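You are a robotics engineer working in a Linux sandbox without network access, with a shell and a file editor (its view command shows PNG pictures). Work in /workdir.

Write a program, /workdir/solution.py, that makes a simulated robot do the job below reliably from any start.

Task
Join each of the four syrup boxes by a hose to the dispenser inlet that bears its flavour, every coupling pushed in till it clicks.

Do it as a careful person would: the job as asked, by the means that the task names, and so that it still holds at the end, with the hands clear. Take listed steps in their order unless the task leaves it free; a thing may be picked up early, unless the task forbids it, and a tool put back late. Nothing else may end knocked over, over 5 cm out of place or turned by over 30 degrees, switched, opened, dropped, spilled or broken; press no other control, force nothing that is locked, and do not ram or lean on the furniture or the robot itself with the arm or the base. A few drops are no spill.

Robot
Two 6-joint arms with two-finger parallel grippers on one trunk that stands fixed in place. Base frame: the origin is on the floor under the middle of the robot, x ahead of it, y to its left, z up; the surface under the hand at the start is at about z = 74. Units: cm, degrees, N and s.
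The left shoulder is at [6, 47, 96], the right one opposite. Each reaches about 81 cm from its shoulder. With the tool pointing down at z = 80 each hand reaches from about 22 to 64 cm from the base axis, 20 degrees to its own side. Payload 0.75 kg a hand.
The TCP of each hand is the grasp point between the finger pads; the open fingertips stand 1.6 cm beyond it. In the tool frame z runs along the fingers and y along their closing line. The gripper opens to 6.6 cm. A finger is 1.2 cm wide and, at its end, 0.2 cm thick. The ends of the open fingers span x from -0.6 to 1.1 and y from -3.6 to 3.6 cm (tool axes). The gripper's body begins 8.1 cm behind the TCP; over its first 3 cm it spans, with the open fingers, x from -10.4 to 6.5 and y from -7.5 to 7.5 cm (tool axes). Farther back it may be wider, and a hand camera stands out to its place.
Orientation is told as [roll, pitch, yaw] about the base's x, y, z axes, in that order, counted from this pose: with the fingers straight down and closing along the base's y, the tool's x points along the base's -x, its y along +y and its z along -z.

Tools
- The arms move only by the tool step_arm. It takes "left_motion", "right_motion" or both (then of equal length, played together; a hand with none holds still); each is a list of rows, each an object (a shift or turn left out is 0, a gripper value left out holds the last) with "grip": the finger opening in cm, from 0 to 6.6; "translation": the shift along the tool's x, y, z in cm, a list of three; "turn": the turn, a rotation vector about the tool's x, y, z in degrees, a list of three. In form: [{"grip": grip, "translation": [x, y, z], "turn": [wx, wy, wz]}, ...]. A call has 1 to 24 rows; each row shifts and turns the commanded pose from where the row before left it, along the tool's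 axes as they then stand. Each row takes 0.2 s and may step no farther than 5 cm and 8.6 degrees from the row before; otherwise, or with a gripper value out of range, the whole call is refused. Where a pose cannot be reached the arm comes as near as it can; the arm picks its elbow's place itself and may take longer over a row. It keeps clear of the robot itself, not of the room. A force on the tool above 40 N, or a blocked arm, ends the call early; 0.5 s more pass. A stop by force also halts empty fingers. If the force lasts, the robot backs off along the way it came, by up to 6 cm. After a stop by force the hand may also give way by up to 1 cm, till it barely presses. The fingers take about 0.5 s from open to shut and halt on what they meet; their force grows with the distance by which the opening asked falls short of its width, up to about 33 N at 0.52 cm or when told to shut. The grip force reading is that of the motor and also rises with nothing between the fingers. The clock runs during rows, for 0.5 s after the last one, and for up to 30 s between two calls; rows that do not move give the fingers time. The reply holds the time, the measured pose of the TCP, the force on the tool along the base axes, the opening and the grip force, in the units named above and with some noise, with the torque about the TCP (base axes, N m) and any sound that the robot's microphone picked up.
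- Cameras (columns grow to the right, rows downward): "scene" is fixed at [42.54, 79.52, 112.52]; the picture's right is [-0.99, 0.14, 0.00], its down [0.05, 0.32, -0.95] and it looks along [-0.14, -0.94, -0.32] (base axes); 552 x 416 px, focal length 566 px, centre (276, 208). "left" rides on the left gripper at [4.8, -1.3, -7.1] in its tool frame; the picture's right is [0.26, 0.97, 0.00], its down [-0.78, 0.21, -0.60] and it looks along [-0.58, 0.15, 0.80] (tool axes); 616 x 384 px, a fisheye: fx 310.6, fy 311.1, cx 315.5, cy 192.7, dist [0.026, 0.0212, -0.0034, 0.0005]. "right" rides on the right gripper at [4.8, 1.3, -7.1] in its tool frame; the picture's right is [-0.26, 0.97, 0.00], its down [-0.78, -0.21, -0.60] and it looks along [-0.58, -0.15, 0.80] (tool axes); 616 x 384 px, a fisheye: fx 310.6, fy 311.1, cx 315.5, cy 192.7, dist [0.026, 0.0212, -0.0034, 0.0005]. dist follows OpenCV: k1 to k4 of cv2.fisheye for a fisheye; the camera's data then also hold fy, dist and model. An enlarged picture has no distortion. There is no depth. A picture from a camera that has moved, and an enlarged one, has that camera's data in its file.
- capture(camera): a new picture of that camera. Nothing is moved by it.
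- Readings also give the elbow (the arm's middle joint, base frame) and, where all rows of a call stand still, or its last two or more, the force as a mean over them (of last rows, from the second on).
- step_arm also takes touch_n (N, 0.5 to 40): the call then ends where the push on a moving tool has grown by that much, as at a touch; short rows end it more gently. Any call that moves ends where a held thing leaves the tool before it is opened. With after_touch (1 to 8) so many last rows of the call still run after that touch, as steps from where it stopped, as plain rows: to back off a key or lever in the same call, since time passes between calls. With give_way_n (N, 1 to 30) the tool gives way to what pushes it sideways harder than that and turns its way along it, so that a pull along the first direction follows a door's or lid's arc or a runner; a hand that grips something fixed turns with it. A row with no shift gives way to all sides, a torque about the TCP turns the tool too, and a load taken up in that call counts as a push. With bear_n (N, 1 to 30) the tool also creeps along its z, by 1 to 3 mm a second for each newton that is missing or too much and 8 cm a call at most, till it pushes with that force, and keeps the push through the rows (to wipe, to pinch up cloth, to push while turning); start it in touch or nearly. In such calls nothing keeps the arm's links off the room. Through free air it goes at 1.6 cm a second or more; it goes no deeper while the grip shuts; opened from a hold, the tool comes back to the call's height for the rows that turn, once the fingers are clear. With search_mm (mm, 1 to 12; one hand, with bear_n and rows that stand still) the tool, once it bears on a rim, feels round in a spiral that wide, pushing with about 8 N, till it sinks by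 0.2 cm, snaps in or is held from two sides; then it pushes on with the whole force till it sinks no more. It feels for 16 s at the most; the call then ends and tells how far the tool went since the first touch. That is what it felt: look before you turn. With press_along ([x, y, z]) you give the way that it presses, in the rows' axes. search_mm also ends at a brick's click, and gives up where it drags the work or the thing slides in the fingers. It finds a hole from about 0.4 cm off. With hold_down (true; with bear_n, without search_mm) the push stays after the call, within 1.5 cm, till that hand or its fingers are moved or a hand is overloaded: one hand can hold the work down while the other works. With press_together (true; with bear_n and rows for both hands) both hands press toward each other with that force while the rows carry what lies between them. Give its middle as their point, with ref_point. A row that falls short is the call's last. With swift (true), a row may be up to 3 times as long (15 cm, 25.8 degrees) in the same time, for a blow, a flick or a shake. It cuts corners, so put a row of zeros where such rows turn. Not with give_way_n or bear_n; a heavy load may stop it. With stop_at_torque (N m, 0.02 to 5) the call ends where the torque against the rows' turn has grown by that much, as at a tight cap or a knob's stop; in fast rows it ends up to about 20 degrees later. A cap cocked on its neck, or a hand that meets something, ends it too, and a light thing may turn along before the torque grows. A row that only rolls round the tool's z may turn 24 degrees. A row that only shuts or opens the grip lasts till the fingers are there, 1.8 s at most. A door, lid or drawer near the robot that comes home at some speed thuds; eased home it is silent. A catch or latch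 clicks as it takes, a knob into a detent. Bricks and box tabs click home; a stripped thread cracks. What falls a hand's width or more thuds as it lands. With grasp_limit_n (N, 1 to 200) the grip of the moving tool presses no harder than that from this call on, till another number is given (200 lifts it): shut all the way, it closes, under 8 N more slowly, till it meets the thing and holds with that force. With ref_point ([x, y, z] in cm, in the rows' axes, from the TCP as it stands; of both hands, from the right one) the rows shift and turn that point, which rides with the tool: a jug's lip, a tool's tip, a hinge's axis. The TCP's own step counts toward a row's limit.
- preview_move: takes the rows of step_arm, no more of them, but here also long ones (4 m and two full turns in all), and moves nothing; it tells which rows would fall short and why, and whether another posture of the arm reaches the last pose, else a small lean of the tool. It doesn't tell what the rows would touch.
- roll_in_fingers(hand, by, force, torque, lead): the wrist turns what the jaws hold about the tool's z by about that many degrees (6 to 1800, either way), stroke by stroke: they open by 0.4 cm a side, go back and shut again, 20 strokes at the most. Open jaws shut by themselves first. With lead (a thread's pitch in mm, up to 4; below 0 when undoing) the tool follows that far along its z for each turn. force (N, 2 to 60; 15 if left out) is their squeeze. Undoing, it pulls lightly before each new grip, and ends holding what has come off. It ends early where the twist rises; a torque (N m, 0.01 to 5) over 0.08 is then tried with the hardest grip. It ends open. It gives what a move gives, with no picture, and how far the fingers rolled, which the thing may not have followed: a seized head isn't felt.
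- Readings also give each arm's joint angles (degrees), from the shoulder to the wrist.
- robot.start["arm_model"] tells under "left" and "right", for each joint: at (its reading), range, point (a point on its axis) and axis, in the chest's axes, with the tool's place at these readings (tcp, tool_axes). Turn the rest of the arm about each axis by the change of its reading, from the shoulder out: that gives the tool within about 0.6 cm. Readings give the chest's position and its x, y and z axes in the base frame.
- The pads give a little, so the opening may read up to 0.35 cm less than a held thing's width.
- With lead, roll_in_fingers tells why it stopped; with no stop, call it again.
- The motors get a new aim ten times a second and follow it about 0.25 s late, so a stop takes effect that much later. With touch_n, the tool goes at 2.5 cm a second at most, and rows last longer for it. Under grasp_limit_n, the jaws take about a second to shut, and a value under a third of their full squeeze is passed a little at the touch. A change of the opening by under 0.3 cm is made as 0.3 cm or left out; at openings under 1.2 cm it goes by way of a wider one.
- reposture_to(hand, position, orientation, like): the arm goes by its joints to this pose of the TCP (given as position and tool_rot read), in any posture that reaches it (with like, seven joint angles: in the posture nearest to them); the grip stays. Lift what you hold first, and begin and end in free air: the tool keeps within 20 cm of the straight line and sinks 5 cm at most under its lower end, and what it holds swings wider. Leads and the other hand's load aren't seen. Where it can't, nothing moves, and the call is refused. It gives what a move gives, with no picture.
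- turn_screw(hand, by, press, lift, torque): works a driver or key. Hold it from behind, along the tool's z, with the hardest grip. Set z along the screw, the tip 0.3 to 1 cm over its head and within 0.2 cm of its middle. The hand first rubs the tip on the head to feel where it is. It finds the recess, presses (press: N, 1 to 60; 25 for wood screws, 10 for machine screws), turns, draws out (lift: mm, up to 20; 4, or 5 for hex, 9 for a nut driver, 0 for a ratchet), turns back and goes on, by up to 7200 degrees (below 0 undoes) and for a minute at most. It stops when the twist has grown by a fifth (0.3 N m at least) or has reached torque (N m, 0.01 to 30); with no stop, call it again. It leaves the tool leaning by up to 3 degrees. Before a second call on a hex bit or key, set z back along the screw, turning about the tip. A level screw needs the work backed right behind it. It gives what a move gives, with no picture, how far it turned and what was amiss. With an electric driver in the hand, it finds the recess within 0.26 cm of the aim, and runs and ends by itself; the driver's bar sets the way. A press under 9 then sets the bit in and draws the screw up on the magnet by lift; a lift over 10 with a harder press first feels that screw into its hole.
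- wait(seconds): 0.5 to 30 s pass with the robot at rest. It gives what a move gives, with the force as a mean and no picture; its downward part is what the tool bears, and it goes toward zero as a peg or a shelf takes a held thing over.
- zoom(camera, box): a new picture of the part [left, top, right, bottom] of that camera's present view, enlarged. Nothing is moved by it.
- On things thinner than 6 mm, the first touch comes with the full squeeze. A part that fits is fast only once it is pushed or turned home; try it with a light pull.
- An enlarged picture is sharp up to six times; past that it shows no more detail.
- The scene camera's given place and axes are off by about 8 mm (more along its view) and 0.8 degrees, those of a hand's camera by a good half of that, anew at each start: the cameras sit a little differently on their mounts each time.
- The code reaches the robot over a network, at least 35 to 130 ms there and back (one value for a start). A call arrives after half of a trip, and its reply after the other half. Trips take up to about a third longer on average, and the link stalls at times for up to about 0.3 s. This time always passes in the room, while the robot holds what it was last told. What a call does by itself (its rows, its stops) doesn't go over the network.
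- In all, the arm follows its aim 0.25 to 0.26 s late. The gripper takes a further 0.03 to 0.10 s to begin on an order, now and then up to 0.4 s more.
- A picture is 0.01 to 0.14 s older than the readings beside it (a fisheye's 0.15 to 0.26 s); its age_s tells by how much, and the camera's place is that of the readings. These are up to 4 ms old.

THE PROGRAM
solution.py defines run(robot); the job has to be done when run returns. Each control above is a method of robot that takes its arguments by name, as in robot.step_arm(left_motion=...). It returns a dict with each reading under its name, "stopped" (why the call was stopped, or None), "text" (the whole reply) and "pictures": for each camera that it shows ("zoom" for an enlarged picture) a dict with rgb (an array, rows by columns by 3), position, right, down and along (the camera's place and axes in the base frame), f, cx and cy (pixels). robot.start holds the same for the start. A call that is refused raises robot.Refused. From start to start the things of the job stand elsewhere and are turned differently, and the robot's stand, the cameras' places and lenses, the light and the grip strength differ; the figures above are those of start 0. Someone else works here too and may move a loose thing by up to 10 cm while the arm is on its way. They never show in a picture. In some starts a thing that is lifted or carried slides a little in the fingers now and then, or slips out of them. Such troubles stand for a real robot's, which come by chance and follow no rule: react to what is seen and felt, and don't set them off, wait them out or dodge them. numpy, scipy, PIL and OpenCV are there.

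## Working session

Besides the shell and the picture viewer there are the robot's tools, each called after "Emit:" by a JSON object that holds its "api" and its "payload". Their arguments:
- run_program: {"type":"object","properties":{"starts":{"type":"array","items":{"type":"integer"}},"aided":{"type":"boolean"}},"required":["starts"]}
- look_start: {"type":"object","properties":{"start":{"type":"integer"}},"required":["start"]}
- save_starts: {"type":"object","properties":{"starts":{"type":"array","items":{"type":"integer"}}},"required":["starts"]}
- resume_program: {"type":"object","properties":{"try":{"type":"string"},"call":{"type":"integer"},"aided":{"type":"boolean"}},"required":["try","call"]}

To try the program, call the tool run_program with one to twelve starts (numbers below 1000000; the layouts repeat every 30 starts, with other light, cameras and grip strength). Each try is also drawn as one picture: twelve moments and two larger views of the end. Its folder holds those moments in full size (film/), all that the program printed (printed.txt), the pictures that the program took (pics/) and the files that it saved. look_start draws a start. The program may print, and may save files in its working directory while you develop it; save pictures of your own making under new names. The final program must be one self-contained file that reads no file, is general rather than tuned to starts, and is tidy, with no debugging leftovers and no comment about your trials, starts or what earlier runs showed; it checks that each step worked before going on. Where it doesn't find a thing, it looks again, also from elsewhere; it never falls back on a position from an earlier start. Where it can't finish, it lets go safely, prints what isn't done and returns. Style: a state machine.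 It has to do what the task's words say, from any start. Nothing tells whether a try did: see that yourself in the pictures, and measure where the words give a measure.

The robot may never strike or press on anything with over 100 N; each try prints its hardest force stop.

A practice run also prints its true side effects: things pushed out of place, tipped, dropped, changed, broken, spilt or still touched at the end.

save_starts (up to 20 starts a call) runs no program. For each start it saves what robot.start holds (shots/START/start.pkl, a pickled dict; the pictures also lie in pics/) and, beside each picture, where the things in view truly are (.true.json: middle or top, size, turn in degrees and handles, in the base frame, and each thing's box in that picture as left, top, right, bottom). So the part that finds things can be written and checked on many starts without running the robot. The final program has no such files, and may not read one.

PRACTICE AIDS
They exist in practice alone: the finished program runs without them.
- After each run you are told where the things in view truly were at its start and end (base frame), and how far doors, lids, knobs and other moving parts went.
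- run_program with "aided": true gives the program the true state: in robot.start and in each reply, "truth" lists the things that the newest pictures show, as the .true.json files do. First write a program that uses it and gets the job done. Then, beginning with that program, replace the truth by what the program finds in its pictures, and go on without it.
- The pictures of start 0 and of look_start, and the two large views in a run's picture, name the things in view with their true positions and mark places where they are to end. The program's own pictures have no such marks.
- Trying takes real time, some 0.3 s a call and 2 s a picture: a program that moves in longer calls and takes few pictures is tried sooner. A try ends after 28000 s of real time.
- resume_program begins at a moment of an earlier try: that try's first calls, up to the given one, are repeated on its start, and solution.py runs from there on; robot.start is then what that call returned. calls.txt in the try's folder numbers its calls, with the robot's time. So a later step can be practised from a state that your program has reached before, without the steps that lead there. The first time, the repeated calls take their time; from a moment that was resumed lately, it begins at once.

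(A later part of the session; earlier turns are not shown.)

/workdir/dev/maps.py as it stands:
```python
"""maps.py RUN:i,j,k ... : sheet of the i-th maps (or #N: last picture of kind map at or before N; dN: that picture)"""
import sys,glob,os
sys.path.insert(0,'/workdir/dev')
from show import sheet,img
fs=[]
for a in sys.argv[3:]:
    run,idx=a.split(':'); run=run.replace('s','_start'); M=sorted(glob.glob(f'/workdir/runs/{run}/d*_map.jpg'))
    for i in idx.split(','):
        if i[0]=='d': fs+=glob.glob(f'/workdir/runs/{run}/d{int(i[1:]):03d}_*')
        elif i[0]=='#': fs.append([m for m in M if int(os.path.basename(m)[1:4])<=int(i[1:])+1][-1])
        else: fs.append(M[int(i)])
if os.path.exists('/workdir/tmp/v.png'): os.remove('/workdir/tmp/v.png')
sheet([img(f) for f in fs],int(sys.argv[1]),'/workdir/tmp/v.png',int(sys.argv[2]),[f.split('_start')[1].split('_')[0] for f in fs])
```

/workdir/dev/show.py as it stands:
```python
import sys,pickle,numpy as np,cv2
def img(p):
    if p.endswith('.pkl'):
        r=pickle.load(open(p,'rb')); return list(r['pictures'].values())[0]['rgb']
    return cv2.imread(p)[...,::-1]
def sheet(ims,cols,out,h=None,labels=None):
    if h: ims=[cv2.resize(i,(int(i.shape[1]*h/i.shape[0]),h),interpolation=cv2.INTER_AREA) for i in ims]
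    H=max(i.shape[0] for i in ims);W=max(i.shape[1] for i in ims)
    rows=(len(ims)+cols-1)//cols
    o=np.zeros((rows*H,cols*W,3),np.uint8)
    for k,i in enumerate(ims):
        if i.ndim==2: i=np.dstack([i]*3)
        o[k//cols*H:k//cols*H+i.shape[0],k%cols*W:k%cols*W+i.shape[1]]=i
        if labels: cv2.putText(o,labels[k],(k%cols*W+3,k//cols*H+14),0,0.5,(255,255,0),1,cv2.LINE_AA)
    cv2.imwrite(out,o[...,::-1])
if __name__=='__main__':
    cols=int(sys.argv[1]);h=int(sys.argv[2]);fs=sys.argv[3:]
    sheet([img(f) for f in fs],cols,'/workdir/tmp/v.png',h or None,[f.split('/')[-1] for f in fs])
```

```bash
cd /workdir; export OMP_NUM_THREADS=1 OPENBLAS_NUM_THREADS=1; sed -i 's/tilt=(\\d+)/tilt=(-?\\d+)/' dev/sum.py; python3 dev/sum.py 052 | cut -c1-1100; python3 dev/maps.py 4 250 052s13:1,2,3,4,5,6,7,8 052s20:2,3,4,5,6,7,8,9
```

```text
== 052_start10
 | gb m14 L TUG#3 | gb m15 L TUG#8 | gb m12 L LOW OK | mb m1 R TUG#34 | mb m1 R TUG#39 | mb m3 R LOW OK | gi m15 L TUG#64 !!draw_free hose caught #68 | gi m8 L TUG#69 | gi m6 L TUG#74 !!draw_free hose caught #78 !!gi m2 choose it not clear which coupling ends hose #79 | gi m11 L TUG#80 !!pick fingers do not hold what they should #84 | gi m6 L TUG#85 !!pick fingers do not hold what they should #89 | gi m5 L TUG#90 !!pick fingers do not hold what they should #94 | gi m2 L TUG#95 ? !!draw_free hose caught #99 | gi m10 L shift LOW | gi m27 R shift LOW | gi m13 R LOW OK !!mi m1 choose it not clear which coupling ends hose #128 | mi m1 R TUG#129 ? | mi m4 R shift ? LOW | mi m1 R shift p4.1 LOW | mi m37 R LOW OK | lb m1 L LOW OK(30,16) | li m23 L p3.9 LOW OK | pb m6 R LOW OK(13,16) | pi m16 R TUG#241 !!draw_free hose caught #245 | pi m10 R TUG#246 !!draw_free hose caught #250 || PAIRS ['grb gri', 'leb lei', 'lo peb', 'mib mii']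 #254
== 052_start13
 | gb m11 L TUG#3 | gb m16 L TUG#8 | gb m16 L TUG#13 | gb m16 L TUG#18 | gb m16 L OK | mb m3 R TUG#42 | mb m16 R TUG#47 | mb m4 R TUG#52 | mb m0 R TUG#57 | mb m4 R p3.9 LOW OK | gi m26 R shift LOW | gi m42 R LOW OK !!mi m1 choose it not clear which coupling ends hose #106 | mi m12 R shift p4.1 LOW | mi m17 R LOW OK | lb m2 L LOW OK | li m16 L LOW OK !!pb m- choose no coupling can grasped #178 !!pb m- choose no coupling seen #179 !!pb m1 choose no coupling can grasped #180 !!pb m1 choose no coupling can grasped #181 !!pb m- choose no coupling can grasped #182 !!pb m- choose no coupling seen #183 !!pb m- choose no coupling can grasped #184 !!pb m0 choose no coupling can grasped #185 !!pb m- choose no coupling can grasped #186 || PAIRS ['grb gri', 'leb lei', 'lo lo', 'mib mii'] #190
== 052_start16
 | mb m5 R TUG#3 | mb m15 R TUG#8 | mb m2 R TUG#13 | mb m4 R OK | gb m1 L TUG#36 | gb m3 L TUG#41 | gb m6 L TUG#46 | gb m6 L OK | mi m10 R shift !!go_to_coupling coupling does not lie open wh #76 | mi m5 R TUG#77 | mi m27 L shift | mi m11 L !!pick finger has come down on something #91 | mi m19 L p2.9 OK | gi m25 L p3.9 OK | pb m5 R OK | pi m12 R TUG#156 | pi m11 R !!carry fingers do not hold what they should #171 | pi m30 R TUG#172 | pi m21 R OK | lb m5 L OK | li m15 L TUG#217 | li m48 L OK || PAIRS ['grb gri', 'leb lei', 'mib mii', 'peb pei'] #246
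== 052_start19
 | mb m16 R TUG#3 | mb m16 R TUG#8 | mb m3 R LOW OK(15,14) | gb m3 L TUG#51 | gb m16 L TUG#56 | gb m12 L LOW OK | mi m9 R TUG#83 | mi m11 R LOW OK | gi m7 L TUG#111 !!draw_free hose caught #115 | gi m22 L shift p4.1 | gi m17 L OK | pb m3 R OK | pi m10 R shift | pi m25 R OK | lb m4 L OK(13,16) | li m12 L shift p2.2 !!go_to_coupling coupling does not lie open wh #215 | li m12 L TUG#216 | li m1 L OK || PAIRS ['grb gri', 'leb lei', 'mib mii', 'peb pei'] #242
== 052_start20
 | mb m5 R TUG#3 | mb m7 R OK | gb m5 L TUG#26 | gb m4 L TUG#31 | gb m11 L TUG#36 | gb m6 L TUG#41 | gb m- L LOW OK | mi m29 L shift p3.3b LOW | mi m38 L LOW OK | gi m27 L TUG#89 | gi m12 L LOW OK | pb m4 R LOW OK | pi m24 R p2.9 LOW OK | lb m6 L WRONG#152 LOW !!go_to_coupling coupling does not lie open wh #156 !!lb m- choose no coupling can grasped #157 | lb m- L shift p2.2b WRONG#158 LOW !!go_to_coupling coupling does not lie open wh #162 !!lb m- choose no coupling can grasped #163 | lb m8 L p2.9 WRONG#164 LOW !!go_to_coupling coupling does not lie open wh #168 | lb m0 L shift p2.2b WRONG#169 LOW !!go_to_coupling coupling does not lie open wh #173 | lb m- L shift p2.2b WRONG#174 LOW !!go_to_coupling coupling does not lie open wh #178 | lb m12 R shift p2.2 WRONG#179 LOW !!go_to_coupling hoses no longer lie as they d #181 | lb m- L WRONG#182 LOW !!go_to_coupling coupling does not lie open wh #186 | lb m0 L shift p2.2b WRONG#187 LOW !!go_to_coupling coupling does not lie open wh #191 || PAIRS ['grb gri', 'lo lo', 'mib mii', 'peb pei'] #195
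== 052_start21
 | gb m10 L TUG#3 | gb m12 L OK | mb m5 R TUG#29 | mb m1 R TUG#34 | mb m5 R OK | gi m30 L shift | gi m50 R OK | mi m28 R OK | lb m4 L OK | li m28 L TUG#128 | li m11 R OK | pb m4 R OK | pi m17 R TUG#174 | pi m39 R OK || PAIRS ['grb gri', 'leb lei', 'mib mii', 'peb pei'] #207
== 052_start23
 | mb m4 R TUG#3 | mb m31 R shift WRONG#8 !!go_to_coupling coupling does not lie open wh #12 | mb m1 R TUG#13 | mb m1 R TUG#18 | mb m3 R !!pick finger has come down on something #27 | mb m1 R TUG#28 | mb m4 R OK | gb m8 L TUG#56 | gb m7 L OK | mi m28 L OK | gi m10 L p3.9 OK(15,14) | pb m4 R OK | pi m24 R TUG#169 | pi m27 R OK | lb m4 L OK | li m29 L OK || PAIRS ['grb gri', 'leb lei', 'mib mii', 'peb pei'] #244
== 052_start3
 | gb m4 L TUG#3 !!draw_free hose caught #7 | gb m4 L TUG#8 | gb m24 L TUG#13 | gb m24 L OK | mb m4 R TUG#38 | mb m7 R TUG#43 !!pick fingers do not hold what they should #47 | mb m6 R TUG#48 | mb m14 R OK | gi m26 L shift | gi m48 R !!go_to_coupling coupling does not lie open wh #83 | gi m48 R TUG#84 | gi m17 R OK | mi m10 R shift p3.3b !!pick finger has come down on something #112 | mi m17 R TUG#113 | mi m10 L OK | lb m7 L !!pick stopped in row 6 (left hand): held thin #141 | lb m10 L p2.9 OK | li m19 L TUG#164 | li m19 R OK | pb m5 R OK(36,14) | pi m24 R TUG#225 | pi m31 R OK || PAIRS ['grb gri', 'leb lei', 'mib mii', 'peb pei'] #253
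== 052_start4
 | mb m12 R TUG#3 | mb m13 R OK | gb m5 L TUG#29 | gb m4 L TUG#34 | gb m11 L TUG#39 | gb m10 L OK | mi m20 L shift | mi m32 L OK | gi m20 L OK | pb m3 R OK | pi m28 R p2.9 OK | lb m3 L OK | li m10 L OK || PAIRS ['grb gri', 'leb lei', 'mib mii', 'peb pei'] #202
== 052_start9
 | mb m3 R TUG#3 | mb m0 R TUG#8 | mb m5 R TUG#13 | mb m6 R LOW OK | gb m7 L TUG#38 | gb m8 L LOW OK | mi m27 R TUG#70 | mi m20 R shift | mi m31 L OK | gi m24 L OK | pb m5 R OK(13,14) | pi m20 R shift p4.1 | pi m45 R OK | lb m0 L OK | li m20 L !!go_to_coupling coupling does not lie open wh #192 | li m18 L TUG#193 | li m24 L p3.9 OK || PAIRS ['grb gri', 'leb lei', 'mib mii', 'peb pei'] #226
```

View /workdir/tmp/v.png

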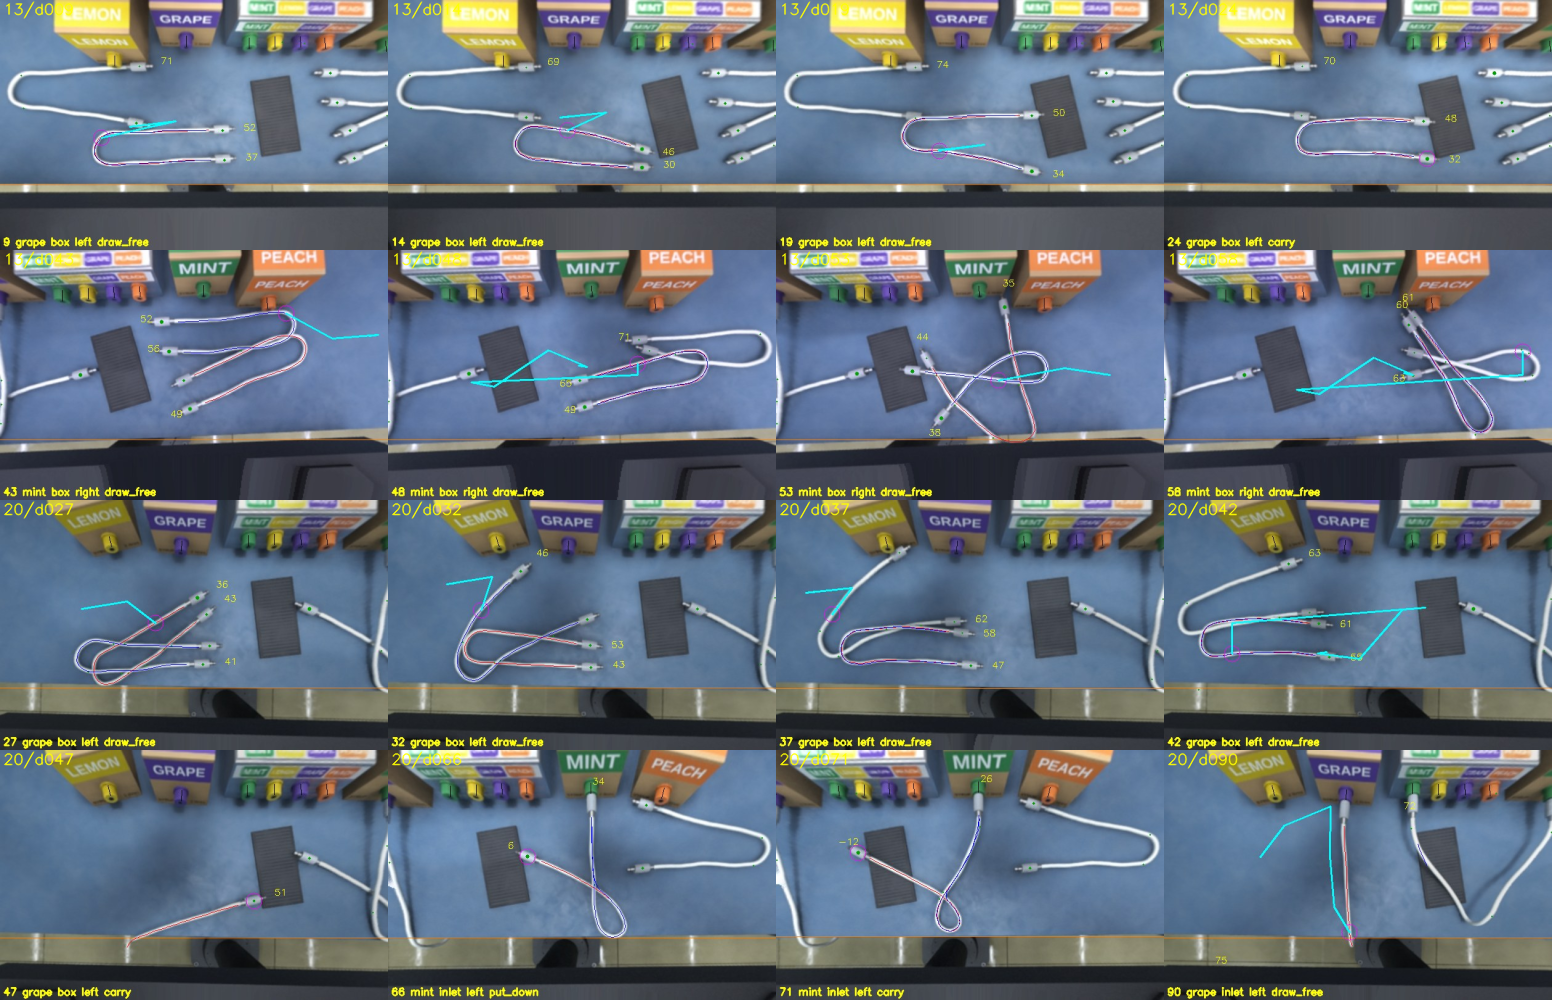

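```bash
cd /workdir; export OMP_NUM_THREADS=1 OPENBLAS_NUM_THREADS=1; python3 dev/maps.py 4 250 052s16:0,1,2,3,4,5,6,7 052s4:2,3,4,5 052s9:0,1,2,3 052s23:0,1,2,3
```

```text
(no output)
```

View /workdir/tmp/v.png

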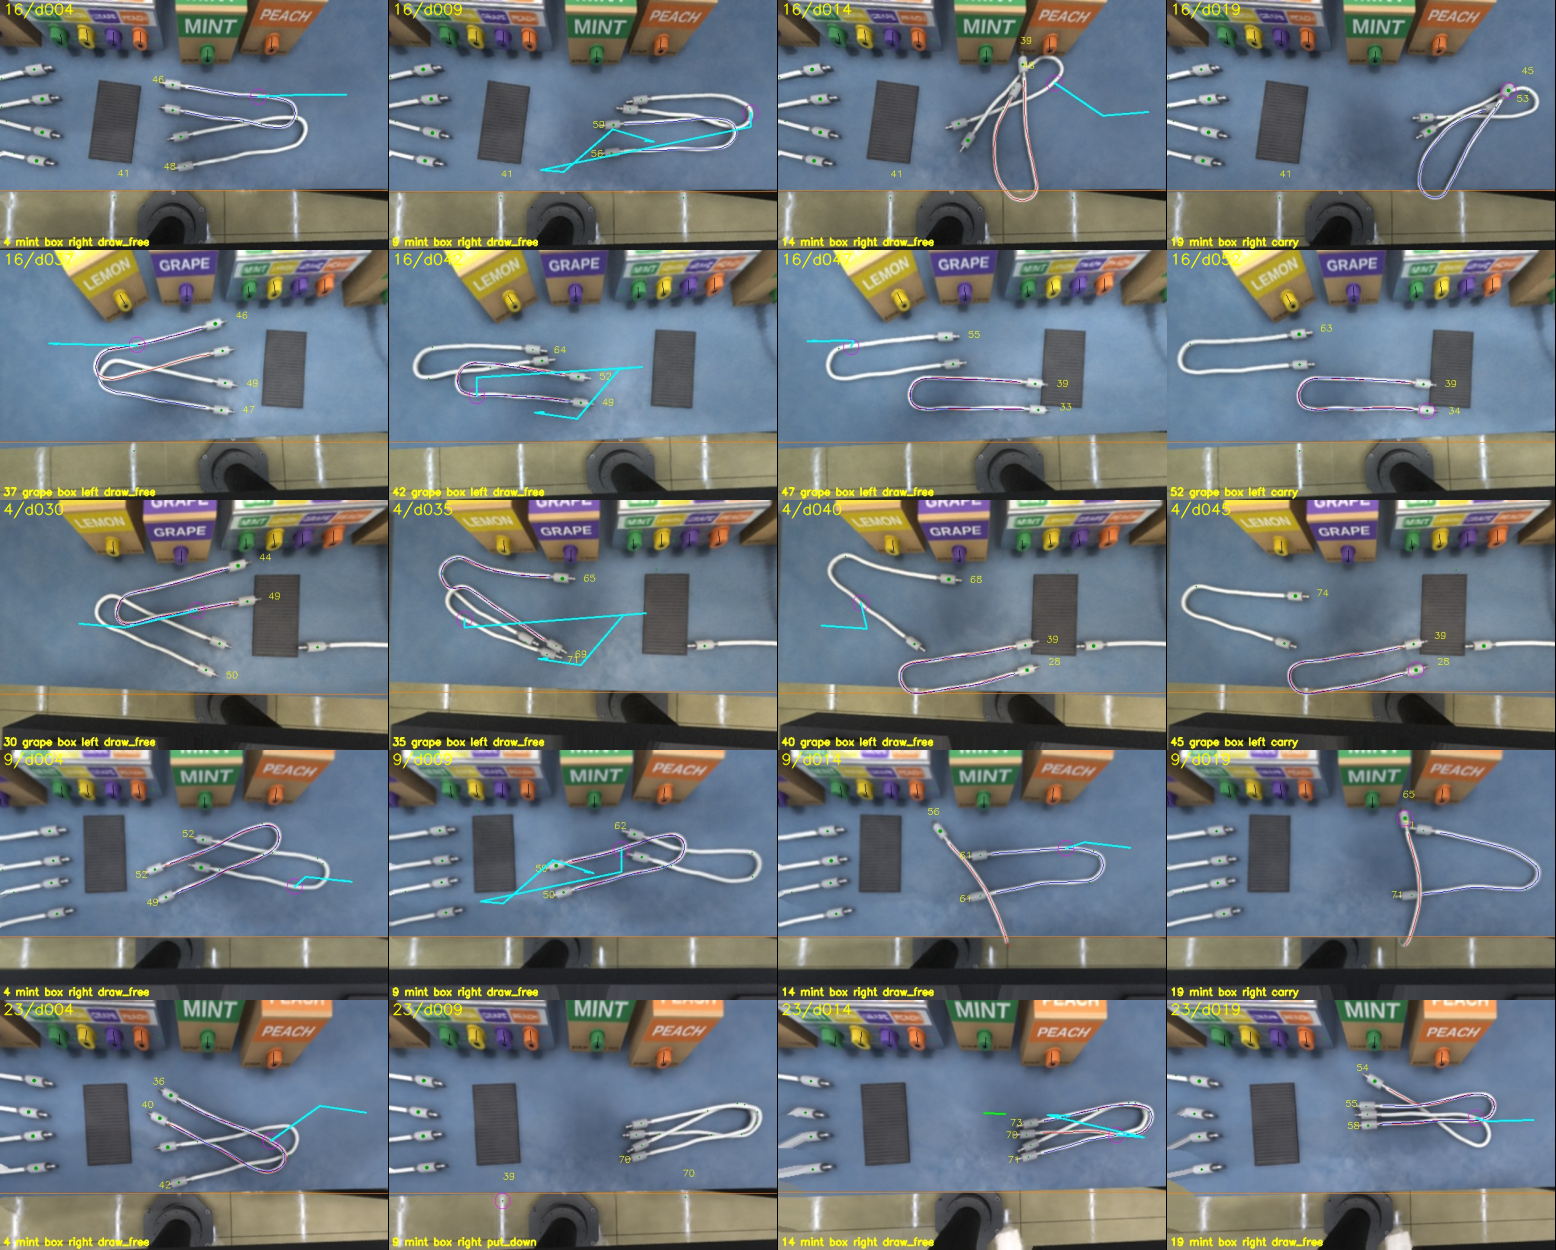

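```bash
cd /workdir; export OMP_NUM_THREADS=1 OPENBLAS_NUM_THREADS=1; python3 dev/maps.py 4 250 052s10:0,1,2,3,4,5,6,7,8,#90,#100,#129,#241,#246 052s19:1,2,4,5,6,#111
```

```text
(no output)
```

View /workdir/tmp/v.png

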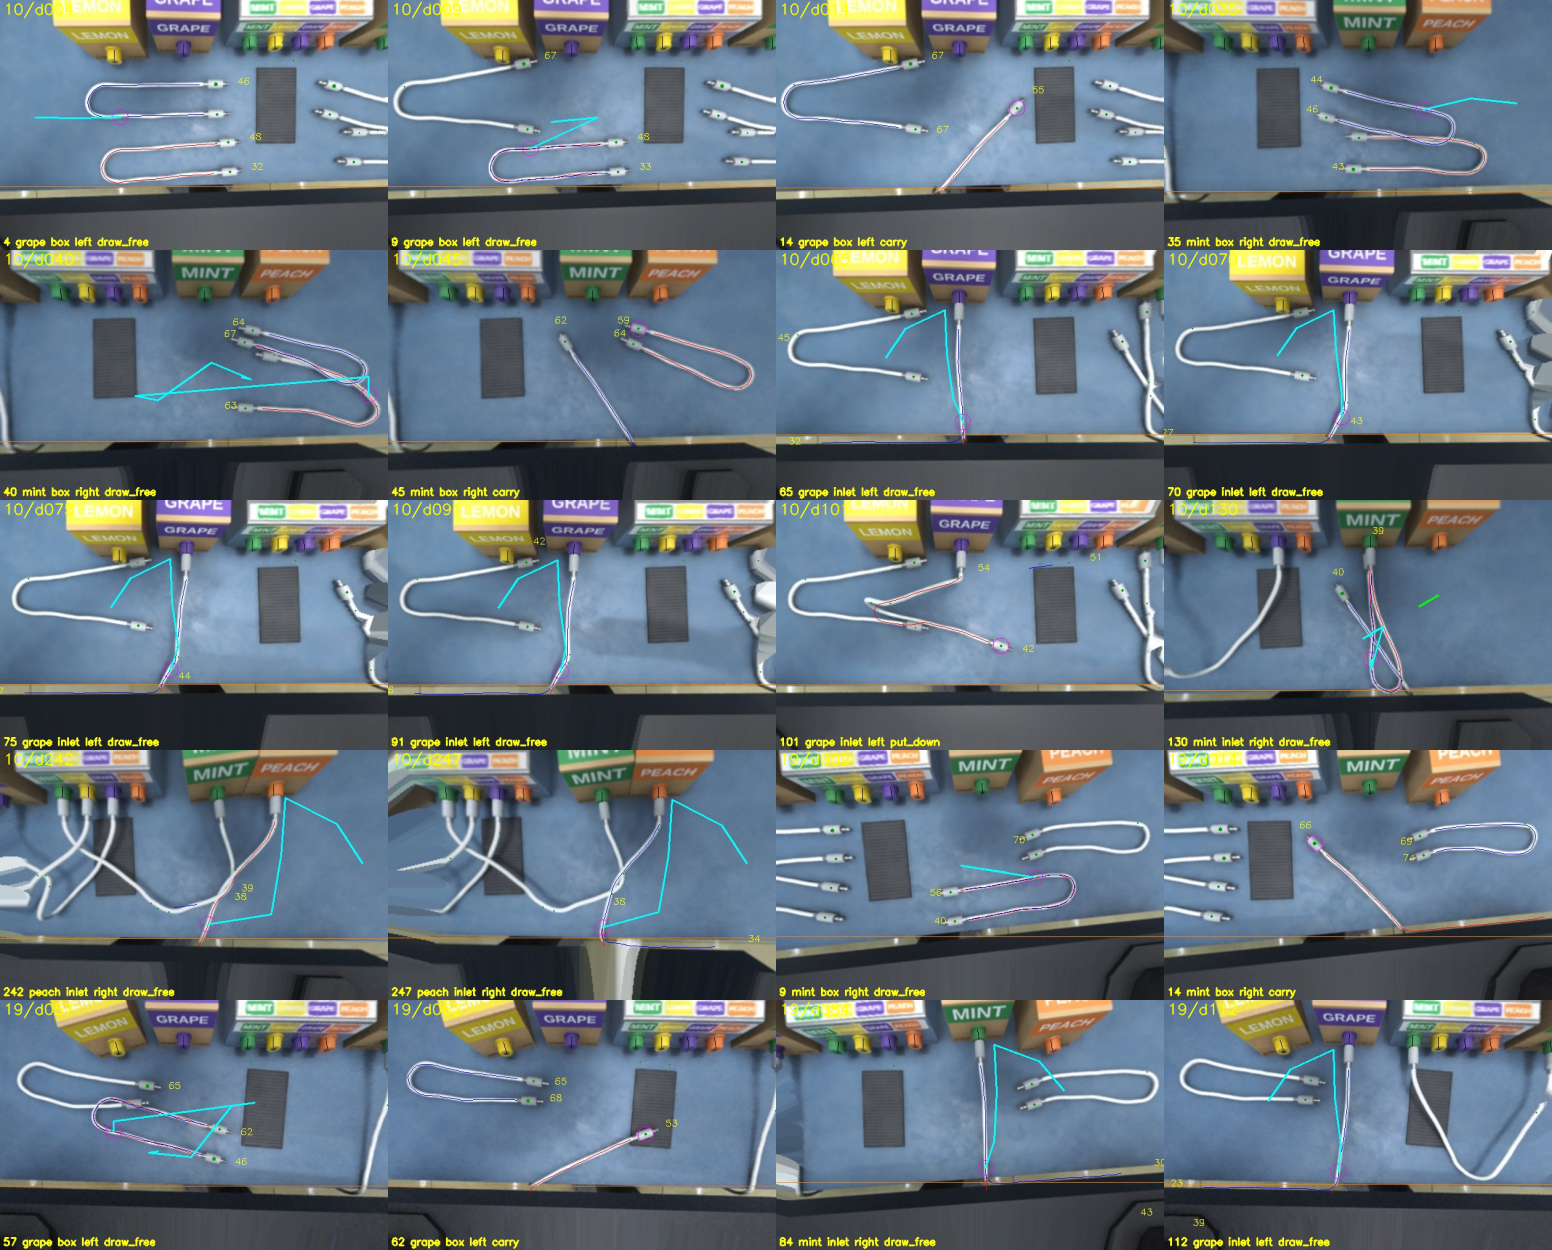

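```bash
cd /workdir; sed -n '/def second_hoses/,/^def best_for_each/p;/def far_ends/,/^def best_for_each/p' dev/parts_045/e_plan.py | awk '!s[$0]++'; sed -n '/def candidates/,/# ---- states/p' dev/parts_045/g_job.py; sed -n '/def removal\|def best_removal\|def removals/,/^def cheapest/p' dev/parts_048/e_plan.py; sed -n '/def choose/,/def settle_on/p' dev/parts_048/g_job.py | grep -n -i 'drag\|remov\|park'; grep -n 'def .*park\|def .*remov' -A12 dev/parts_048/g_job.py
```

```text
    def second_hoses(self, hose):
        """The ways that another, loose hose may run besides this one."""
        return [way.dearer(self.unlikeness(way.start) + 0.5 * (cdist(way.path, hose.path).min(1) < 0.6).sum()
                           + self.left_over(hose.end, way.start, way.end))
                for coupling in self.own() for way in self.hoses_from(coupling)
                if not (same_coupling(way.start, hose.end) or same_coupling(way.end, hose.end))]

    def far_ends(self, key, hint, spare_hose):
        """The ways that the hose may run that is plugged in here, the likeliest first.
        A way costs what it costs by itself, plus the best account of the couplings that are then left over.
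        """
        ends = []
        for hose in self.hoses_from(self.plugged[key]) + [untraced(end).dearer(self.unlikeness(end)) for end in self.own(hint)]:
            accounts = [way.cost for way in self.second_hoses(hose)] if spare_hose else []
            hose = hose.dearer(min(accounts + [UNTRACED * spare_hose + self.left_over(hose.end)]))
            hose = hose._replace(end=next((coupling for coupling in self.loose if same_coupling(coupling, hose.end)), hose.end))
            ends.append(hose.dearer(-hint.weight * np.exp(-(distance(hint.place, hose.end) / 6) ** 2) if hint else 0))
        return best_for_each_end(ends)
def best_for_each_end(hoses):
    def candidates(self):
        """The hoses whose ends may serve for the target, the best first."""
        survey, spare_hose = self.survey, self.spare_hose
        hoses = survey.far_ends(self.anchor, self.hint, spare_hose) if self.anchor else survey.first_ends(spare_hose)
        hoses = [hose.dearer(8 * (1 - survey.certainty(hose.end)) * sum(distance(hose.end, place) < 3 for place in self.phantoms))
                 for hose in hoses]
        hoses.sort(key=lambda hose: hose.cost)
        note('  ends', *[f'{hose.cost:.1f}@{hose.end.at(3)[:2]}' for hose in hoses[:4]])
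        keep('ends', self, hoses)
        rivals = [hose for hose in hoses[1:] if hose.cost < hoses[0].cost + 4
                  and (distance(hose.end, hoses[0].end) > 7 or survey.certainty(hose.end) > 0)]
        self.doubtful = bool(self.anchor and spare_hose and self.doubts < 3 and rivals)
        return hoses

    # ---- states
21:        self.tug = self.best_drag(best[1] if best else hoses[0])
23:            self.drags += 1
```

```bash
cd /workdir; sed -n '/\[.*\] look #63/,/#100/p' runs/052_start10/log.txt | grep -v '^\[\|judge\|target\|survey' | cut -c1-150 | awk '/   down -?[0-9]/{printf "%s/%s/%s ", $2,$3,$4; next} /   down \[/{last=$0; next} {if(last!=""){print last; last=""}; print}' | cut -c1-700
```

```text
  ends 16.9@[-15.94   9.52] 32.1@[16.21 42.91] 45.2@[39.62 45.45] 74.9@[44.28 20.65] #64
  plan 0.00 left L([17.84  9.54 74.9 ] [1.   0.04 0.  ]) Grasp(place=3.1, tilt=-28, roll=0, opening=3, backward=True, on_hose=True, deeper=0) draw_fre
  above 0 0 [3.4 0.2 0. ] 0.93 #65
  stretch [-0.02  0.6   0.  ] 0.87 #66
  stretch [ 0.   -0.04  0.  ] 0.84 #67
   down [ 0.06 -0.07 -0.15] [-2.3  5.2  9.6] #68
  opening 0.59 #68
  squeeze 3.90 0.70 #68
4.00/-2.47/0.70 4.10/-3.82/0.70 3.40/-4.49/0.71 3.90/-4.32/0.71 4.50/-4.41/0.71 4.20/-4.18/0.71 3.90/-4.12/0.71 3.90/-3.94/0.71 4.10/-3.43/0.71 3.90/-2.79/0.70 4.30/-4.11/0.71 3.90/-3.68/0.71 4.40/-2.89/0.71 4.50/-4.07/0.71 4.20/-3.27/0.71 3.90/-2.38/0.71 3.80/-3.53/0.70 4.20/-3.96/0.70 3.80/-4.20/0.70 4.20/-3.90/0.70 3.80/-2.18/0.70 3.60/-6.83/0.70 4.30/-7.69/0.70 3.30/-7.00/0.71 4.00/-7.19/0.71 3.80/-7.36/0.71 4.40/-8.28/0.71 4.40/-9.27/0.71 4.20/-6.55/0.71 4.00/-9.35/0.71 4.50/-9.73/0.71 4.40/-10.63/0.71 3.60/-8.59/0.71 4.00/-9.59/0.71 4.10/-7.17/0.71 4.10/-7.31/0.71 4.20/-7.18/0.71 3.70/-7.18/0.70 4.50/-3.17/0.71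 4.20/-1.36/0.71 4.00/-2.58/0.71 3.60/-2.31/0.71 4.10/-2.60/0.71 3.80/-3.40/
  ends 19.4@[-15.18  14.68] 27.4@[16.82 46.45] 42.7@[24.7  10.49] 44.5@[40.8 44.2] #69
  plan 0.00 left L([18.91 13.13 74.9 ] [ 0.9  -0.43  0.  ]) Grasp(place=3.1, tilt=-28, roll=0, opening=2.2, backward=True, on_hose=True, deeper=0) dra
  above 0 0 [1.4 0.2 0. ] 0.88 #70
  stretch [0.3  0.63 0.  ] 0.95 #71
  stretch [-0.06 -0.15  0.  ] 0.93 #72
   down [-0.04 -0.19 -0.13] [-2.5  2.5  8.6] #73
  opening 0.37 #73
  squeeze 5.60 0.44 #73
4.80/-4.55/0.44 5.30/-3.50/0.44 4.90/-3.63/0.44 5.30/-2.64/0.44 5.40/-3.79/0.44 5.30/-4.34/0.44 5.00/-3.92/0.44 5.50/-3.50/0.44 5.00/-3.65/0.44 5.10/-2.99/0.42 5.20/-2.82/0.42 5.10/-3.06/0.44 4.80/-2.25/0.44 4.70/-2.97/0.44 5.10/-2.12/0.44 5.70/-4.05/0.44 5.10/-3.39/0.42 5.30/-3.16/0.42 5.30/-3.01/0.44 5.10/-1.87/0.44 5.10/-5.77/0.44 5.20/-7.12/0.44 4.90/-7.78/0.44 5.10/-7.18/0.44 4.80/-4.41/0.44 5.50/-8.27/0.44 5.70/-8.78/0.44 5.20/-9.46/0.44 5.10/-7.83/0.44 5.40/-0.85/0.44 4.90/-8.14/0.44 4.60/-8.16/0.44 5.60/-7.60/0.44 5.00/-6.40/0.44 5.20/-6.70/0.44 5.10/-5.38/0.44 5.20/-1.01/0.44 5.10/-1.62/0.44 5.10/-3.21/0.44 5.10/-1.37/0.44 4.90/-2.49/0.44 5.70/-7.94/0.44 5.20/-3.86/0.44   ends 21.2@
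  plan 0.00 left L([18.42 15.11 74.9 ] [ 0.85 -0.52  0.  ]) Grasp(place=3.1, tilt=-28, roll=-10, opening=3, backward=True, on_hose=True, deeper=0) dra
  above 0 0 [ 2.8 -0.6  0. ] 0.88 #75
  stretch [-0.05 -0.09  0.  ] 0.93 #76
  stretch [-0.06 -0.11  0.  ] 0.94 #77
   down [ 0.14 -0.26 -0.13] [1.6 0.9 7.3] #78
  opening 0.26 #78
  squeeze 5.40 0.32 #78
5.30/-3.95/0.32 5.70/-3.53/0.32 5.20/-4.81/0.32 5.30/-3.94/0.32 5.30/-3.71/0.32 5.80/-5.01/0.32 5.50/-3.22/0.32 4.90/-2.78/0.32 5.00/-2.44/0.32 5.30/-3.19/0.32 5.40/-3.55/0.32 5.00/-2.56/0.32 5.20/-3.81/0.32 5.00/-3.13/0.32 5.00/-3.57/0.32 5.40/-0.60/0.32 4.50/-2.68/0.32 5.40/-3.05/0.32 5.00/-3.04/0.32 4.70/-2.99/0.32 5.30/-7.87/0.32 5.10/-7.56/0.32 6.00/-7.67/0.32 5.00/-8.79/0.32 5.10/-8.06/0.32 5.10/-9.30/0.32 5.80/-8.68/0.32 5.70/-9.06/0.32 5.90/-9.89/0.32 3.90/-8.74/0.36 4.20/-8.84/0.36 3.90/-8.54/0.36 3.60/-8.67/0.36 3.80/-6.91/0.36 3.60/-7.91/0.36 3.30/-7.13/0.34 3.60/-3.68/0.36 3.70/-1.28/0.36 3.30/-2.94/0.36 4.00/-2.29/0.36 3.80/-2.80/0.36 3.30/-2.73/0.36 4.20/-5.44/0.36 4.00/-18.88/
  ends 22.5@[17.   44.83] 24.5@[-14.38  16.88] 46.0@[24.9  12.72] 49.2@[39.99 44.63] #79
SETBACK choose it is not clear which coupling ends the hose #79
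  ends 19.9@[-13.92  17.43] 31.1@[17.33 46.66] 41.1@[ 44.41 -13.22] 42.8@[25.29 11.83] #80
  plan 0.00 left L([18.84 16.22 74.9 ] [ 0.78 -0.63  0.  ]) Grasp(place=3.1, tilt=-28, roll=-10, opening=3, backward=True, on_hose=True, deeper=0) dra
  above 0 0 [ 3.4 -1.4  0. ] 0.92 #81
  stretch [-0.06 -0.08  0.  ] 0.90 #82
  stretch [-0.08 -0.14  0.  ] 0.93 #83
   down [ 0.05 -0.15 -0.14] [2.1 0.7 9.3] #84
  opening 0.00 #84
SETBACK pick the fingers do not hold what they should #84
  ends 20.7@[-14.7   16.19] 26.7@[17.25 48.44] 41.9@[ 44.56 -13.38] 42.6@[24.65 11.9 ] #85
  plan 0.00 left L([18.82 15.06 74.9 ] [ 0.88 -0.48  0.  ]) Grasp(place=3.1, tilt=-28, roll=-10, opening=3, backward=True, on_hose=True, deeper=0) dra
  above 0 0 [ 3.2 -1.   0. ] 0.82 #86
  stretch [-0.05 -0.09  0.  ] 0.88 #87
  stretch [-0.04 -0.11  0.  ] 0.89 #88
   down [-0.04  0.01 -0.16] [-0.9  5.2  9. ] #89
  opening 0.09 #89
SETBACK pick the fingers do not hold what they should #89
  ends 20.6@[-15.11  15.09] 25.6@[16.22 47.24] 42.5@[49.04 14.53] 43.0@[24.55 11.02] #90
  plan 0.00 left L([18.39 14.59 74.9 ] [ 0.86 -0.51  0.  ]) Grasp(place=3.1, tilt=-28, roll=-10, opening=3, backward=True, on_hose=True, deeper=0) dra
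  above 0 0 [ 3.4 -0.8  0. ] 0.88 #91
  stretch [0. 0. 0.] 0.88 #92
  stretch [-0.06 -0.15  0.  ] 0.91 #93
   down [ 0.01 -0.15 -0.15] [ 0.4  2.4 11.7] #94
  opening 0.19 #94
SETBACK pick the fingers do not hold what they should #94
  ends 24.2@[-15.05  14.21] 26.2@[17.   45.43] 46.7@[ 44.41 -13.77] 47.8@[24.3  11.51] #95
  plan 0.00 left L([18.09 14.03 74.9 ] [ 0.93 -0.36  0.  ]) Grasp(place=3.1, tilt=-28, roll=-10, opening=3, backward=True, on_hose=True, deeper=0) dra
  above 0 0 [ 2.8 -0.6  0. ] 0.88 #96
  stretch [-0.04 -0.09  0.  ] 0.92 #97
  stretch [-0.05 -0.11  0.  ] 0.91 #98
   down [-0.14  0.06 -0.16] [-2.7  6.1  7.4] #99
  opening 0.27 #99
  squeeze 5.70 0.32 #99
5.50/-3.62/0.32 5.70/-4.54/0.32 5.30/-4.47/0.32 5.40/-4.28/0.32 5.40/-4.86/0.32 5.20/-5.78/0.32 4.90/-3.65/0.32 5.30/-3.52/0.32 5.40/-1.74/0.32 5.20/-3.36/0.32 5.00/-3.51/0.32 5.30/-2.59/0.32 5.00/-2.18/0.32 5.60/-4.04/0.32 4.50/-4.72/0.32 5.30/-3.13/0.32 5.40/-5.03/0.32 4.80/-5.95/0.32 4.80/-7.15/0.32 5.10/-6.45/0.32 5.00/-8.89/0.32 4.80/-8.69/0.32 5.10/-8.08/0.32 5.00/-8.92/0.32 5.80/-8.20/0.32 5.10/-6.82/0.32 5.40/-10.16/0.32 5.50/-10.80/0.32 5.30/-11.65/0.34 3.70/-11.68/0.37 SETBACK draw_free the hose is caught #99
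```

```bash
cd /workdir; ls dev dev/parts; wc -l dev/parts/*; cat dev/parts/a_head.py
```

```text
dev:
__pycache__
at.py
build.sh
cal0.py
dbg.py
ed.py
errs.py
ev.py
exp1.py
fit0.py
geo1.py
geo2.py
geo3.py
hs.py
kin.py
lg.sh
lib.py
maps.py
mkres.py
models0.py
oc.py
off.py
pairs.py
parts
parts_027
parts_029
parts_030
parts_037
parts_038
parts_039
parts_044
parts_045
parts_047
parts_048
parts_050
parts_052
res.py
seq.py
show.py
sim.py
sr.py
stiff.py
stiff2.py
stiff3.py
stiff4.py
sum.py
sv.py
tr.py
truecam.py
x1.py
x2.py

dev/parts:
a_head.py
b_vision.py
c_arm.py
d_map.py
e_plan.py
f_hand.py
g_job.py
   117 dev/parts/a_head.py
   271 dev/parts/b_vision.py
   172 dev/parts/c_arm.py
   306 dev/parts/d_map.py
   571 dev/parts/e_plan.py
   318 dev/parts/f_hand.py
   331 dev/parts/g_job.py
  2086 total
"""Joins each syrup box by a hose to the dispenser inlet of its flavour.

Units are cm, N and radians; places are in the base frame unless a name says otherwise.
"""
import itertools
from dataclasses import dataclass
from functools import cached_property
from typing import NamedTuple

import cv2
import numpy as np
from scipy import ndimage
from scipy.spatial.distance import cdist
from scipy.spatial.transform import Rotation

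TABLE = 74.0
SOCKET_HEIGHT = TABLE + 4.2
CARRY_HEIGHT = TABLE + 15
X, Y, UP = np.eye(3)
LEVEL = X + Y


class Setback(Exception):
    """A step did not work; the job goes on from a new look at the table."""


# ------------------------------------------------------------------ geometry

def unit(v):
    return v / np.linalg.norm(v, axis=-1, keepdims=True)


def turn(rotation_vector):
    return Rotation.from_rotvec(rotation_vector).as_matrix()


def turn_vector(matrix):
    return Rotation.from_matrix(matrix).as_rotvec()


def turn_between(a, b):
    """The smallest rotation that takes the direction a to b."""
    normal = np.cross(a, b)
    sine = np.linalg.norm(normal) + 1e-12
    return turn(normal / sine * np.arctan2(sine, a @ b))


def heading(angle):
    return np.array([np.cos(angle), np.sin(angle), 0.0])


def axes_along(axis):
    """Rows: the axis, the level direction to its left, and the one above both."""
    x, y, z = axis
    level = np.hypot(x, y) + 1e-12
    return np.array([axis, [-y / level, x / level, 0], [-z * x / level, -z * y / level, level]])


def grid(*ranges):
    return np.stack(np.meshgrid(*ranges, indexing='ij'), -1).reshape(-1, len(ranges))


class Pose(NamedTuple):
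    """A place of the TCP; the columns of `axes` are the tool's axes."""
    position: np.ndarray
    axes: np.ndarray

    def shifted(self, by):
        return Pose(self.position + by, self.axes)

    def raised_to(self, height):
        return self.shifted(max(0, height - self.position[2]) * UP)

    def turned(self, rotation, pivot):
        return Pose(pivot + rotation @ (self.position - pivot), rotation @ self.axes)

    def to_base(self, points):
        return self.position + points @ self.axes.T

    def to_tool(self, points):
        return (points - self.position) @ self.axes


class Line(NamedTuple):
    """A round part: its front end, and the axis from there into the part."""
    origin: np.ndarray
    axis: np.ndarray

    def at(self, distance):
        return self.origin + distance * self.axis

    def shifted(self, by):
        return Line(self.origin + by, self.axis)

    def to_base(self, pose):
        return Line(pose.to_base(self.origin), pose.axes @ self.axis)

    def to_tool(self, pose):
        return Line(pose.to_tool(self.origin), self.axis @ pose.axes)


def divided(start, goal, step):
    """The straight way between two poses, in equal steps of at most so many cm and 1.8 times as many degrees."""
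    shift, spin = goal.position - start.position, turn_vector(start.axes.T @ goal.axes)
    count = int(max(np.linalg.norm(shift) / step, np.linalg.norm(spin) / np.radians(1.8 * step))) + 1
    return [Pose(start.position + share * shift, start.axes @ turn(share * spin)) for share in np.arange(1, count + 1) / count]


HAND_DOWN = np.diag([-1.0, 1.0, -1.0])


def hand_axes(forward, tilt, roll=0.0):
    """Tool axes for a hand that faces `forward`, leans back by `tilt` and to its right by `roll` degrees."""
    lean = turn(np.radians(roll) * X) @ turn(-np.radians(tilt) * Y)
    return axes_along(forward).T @ lean @ HAND_DOWN
```

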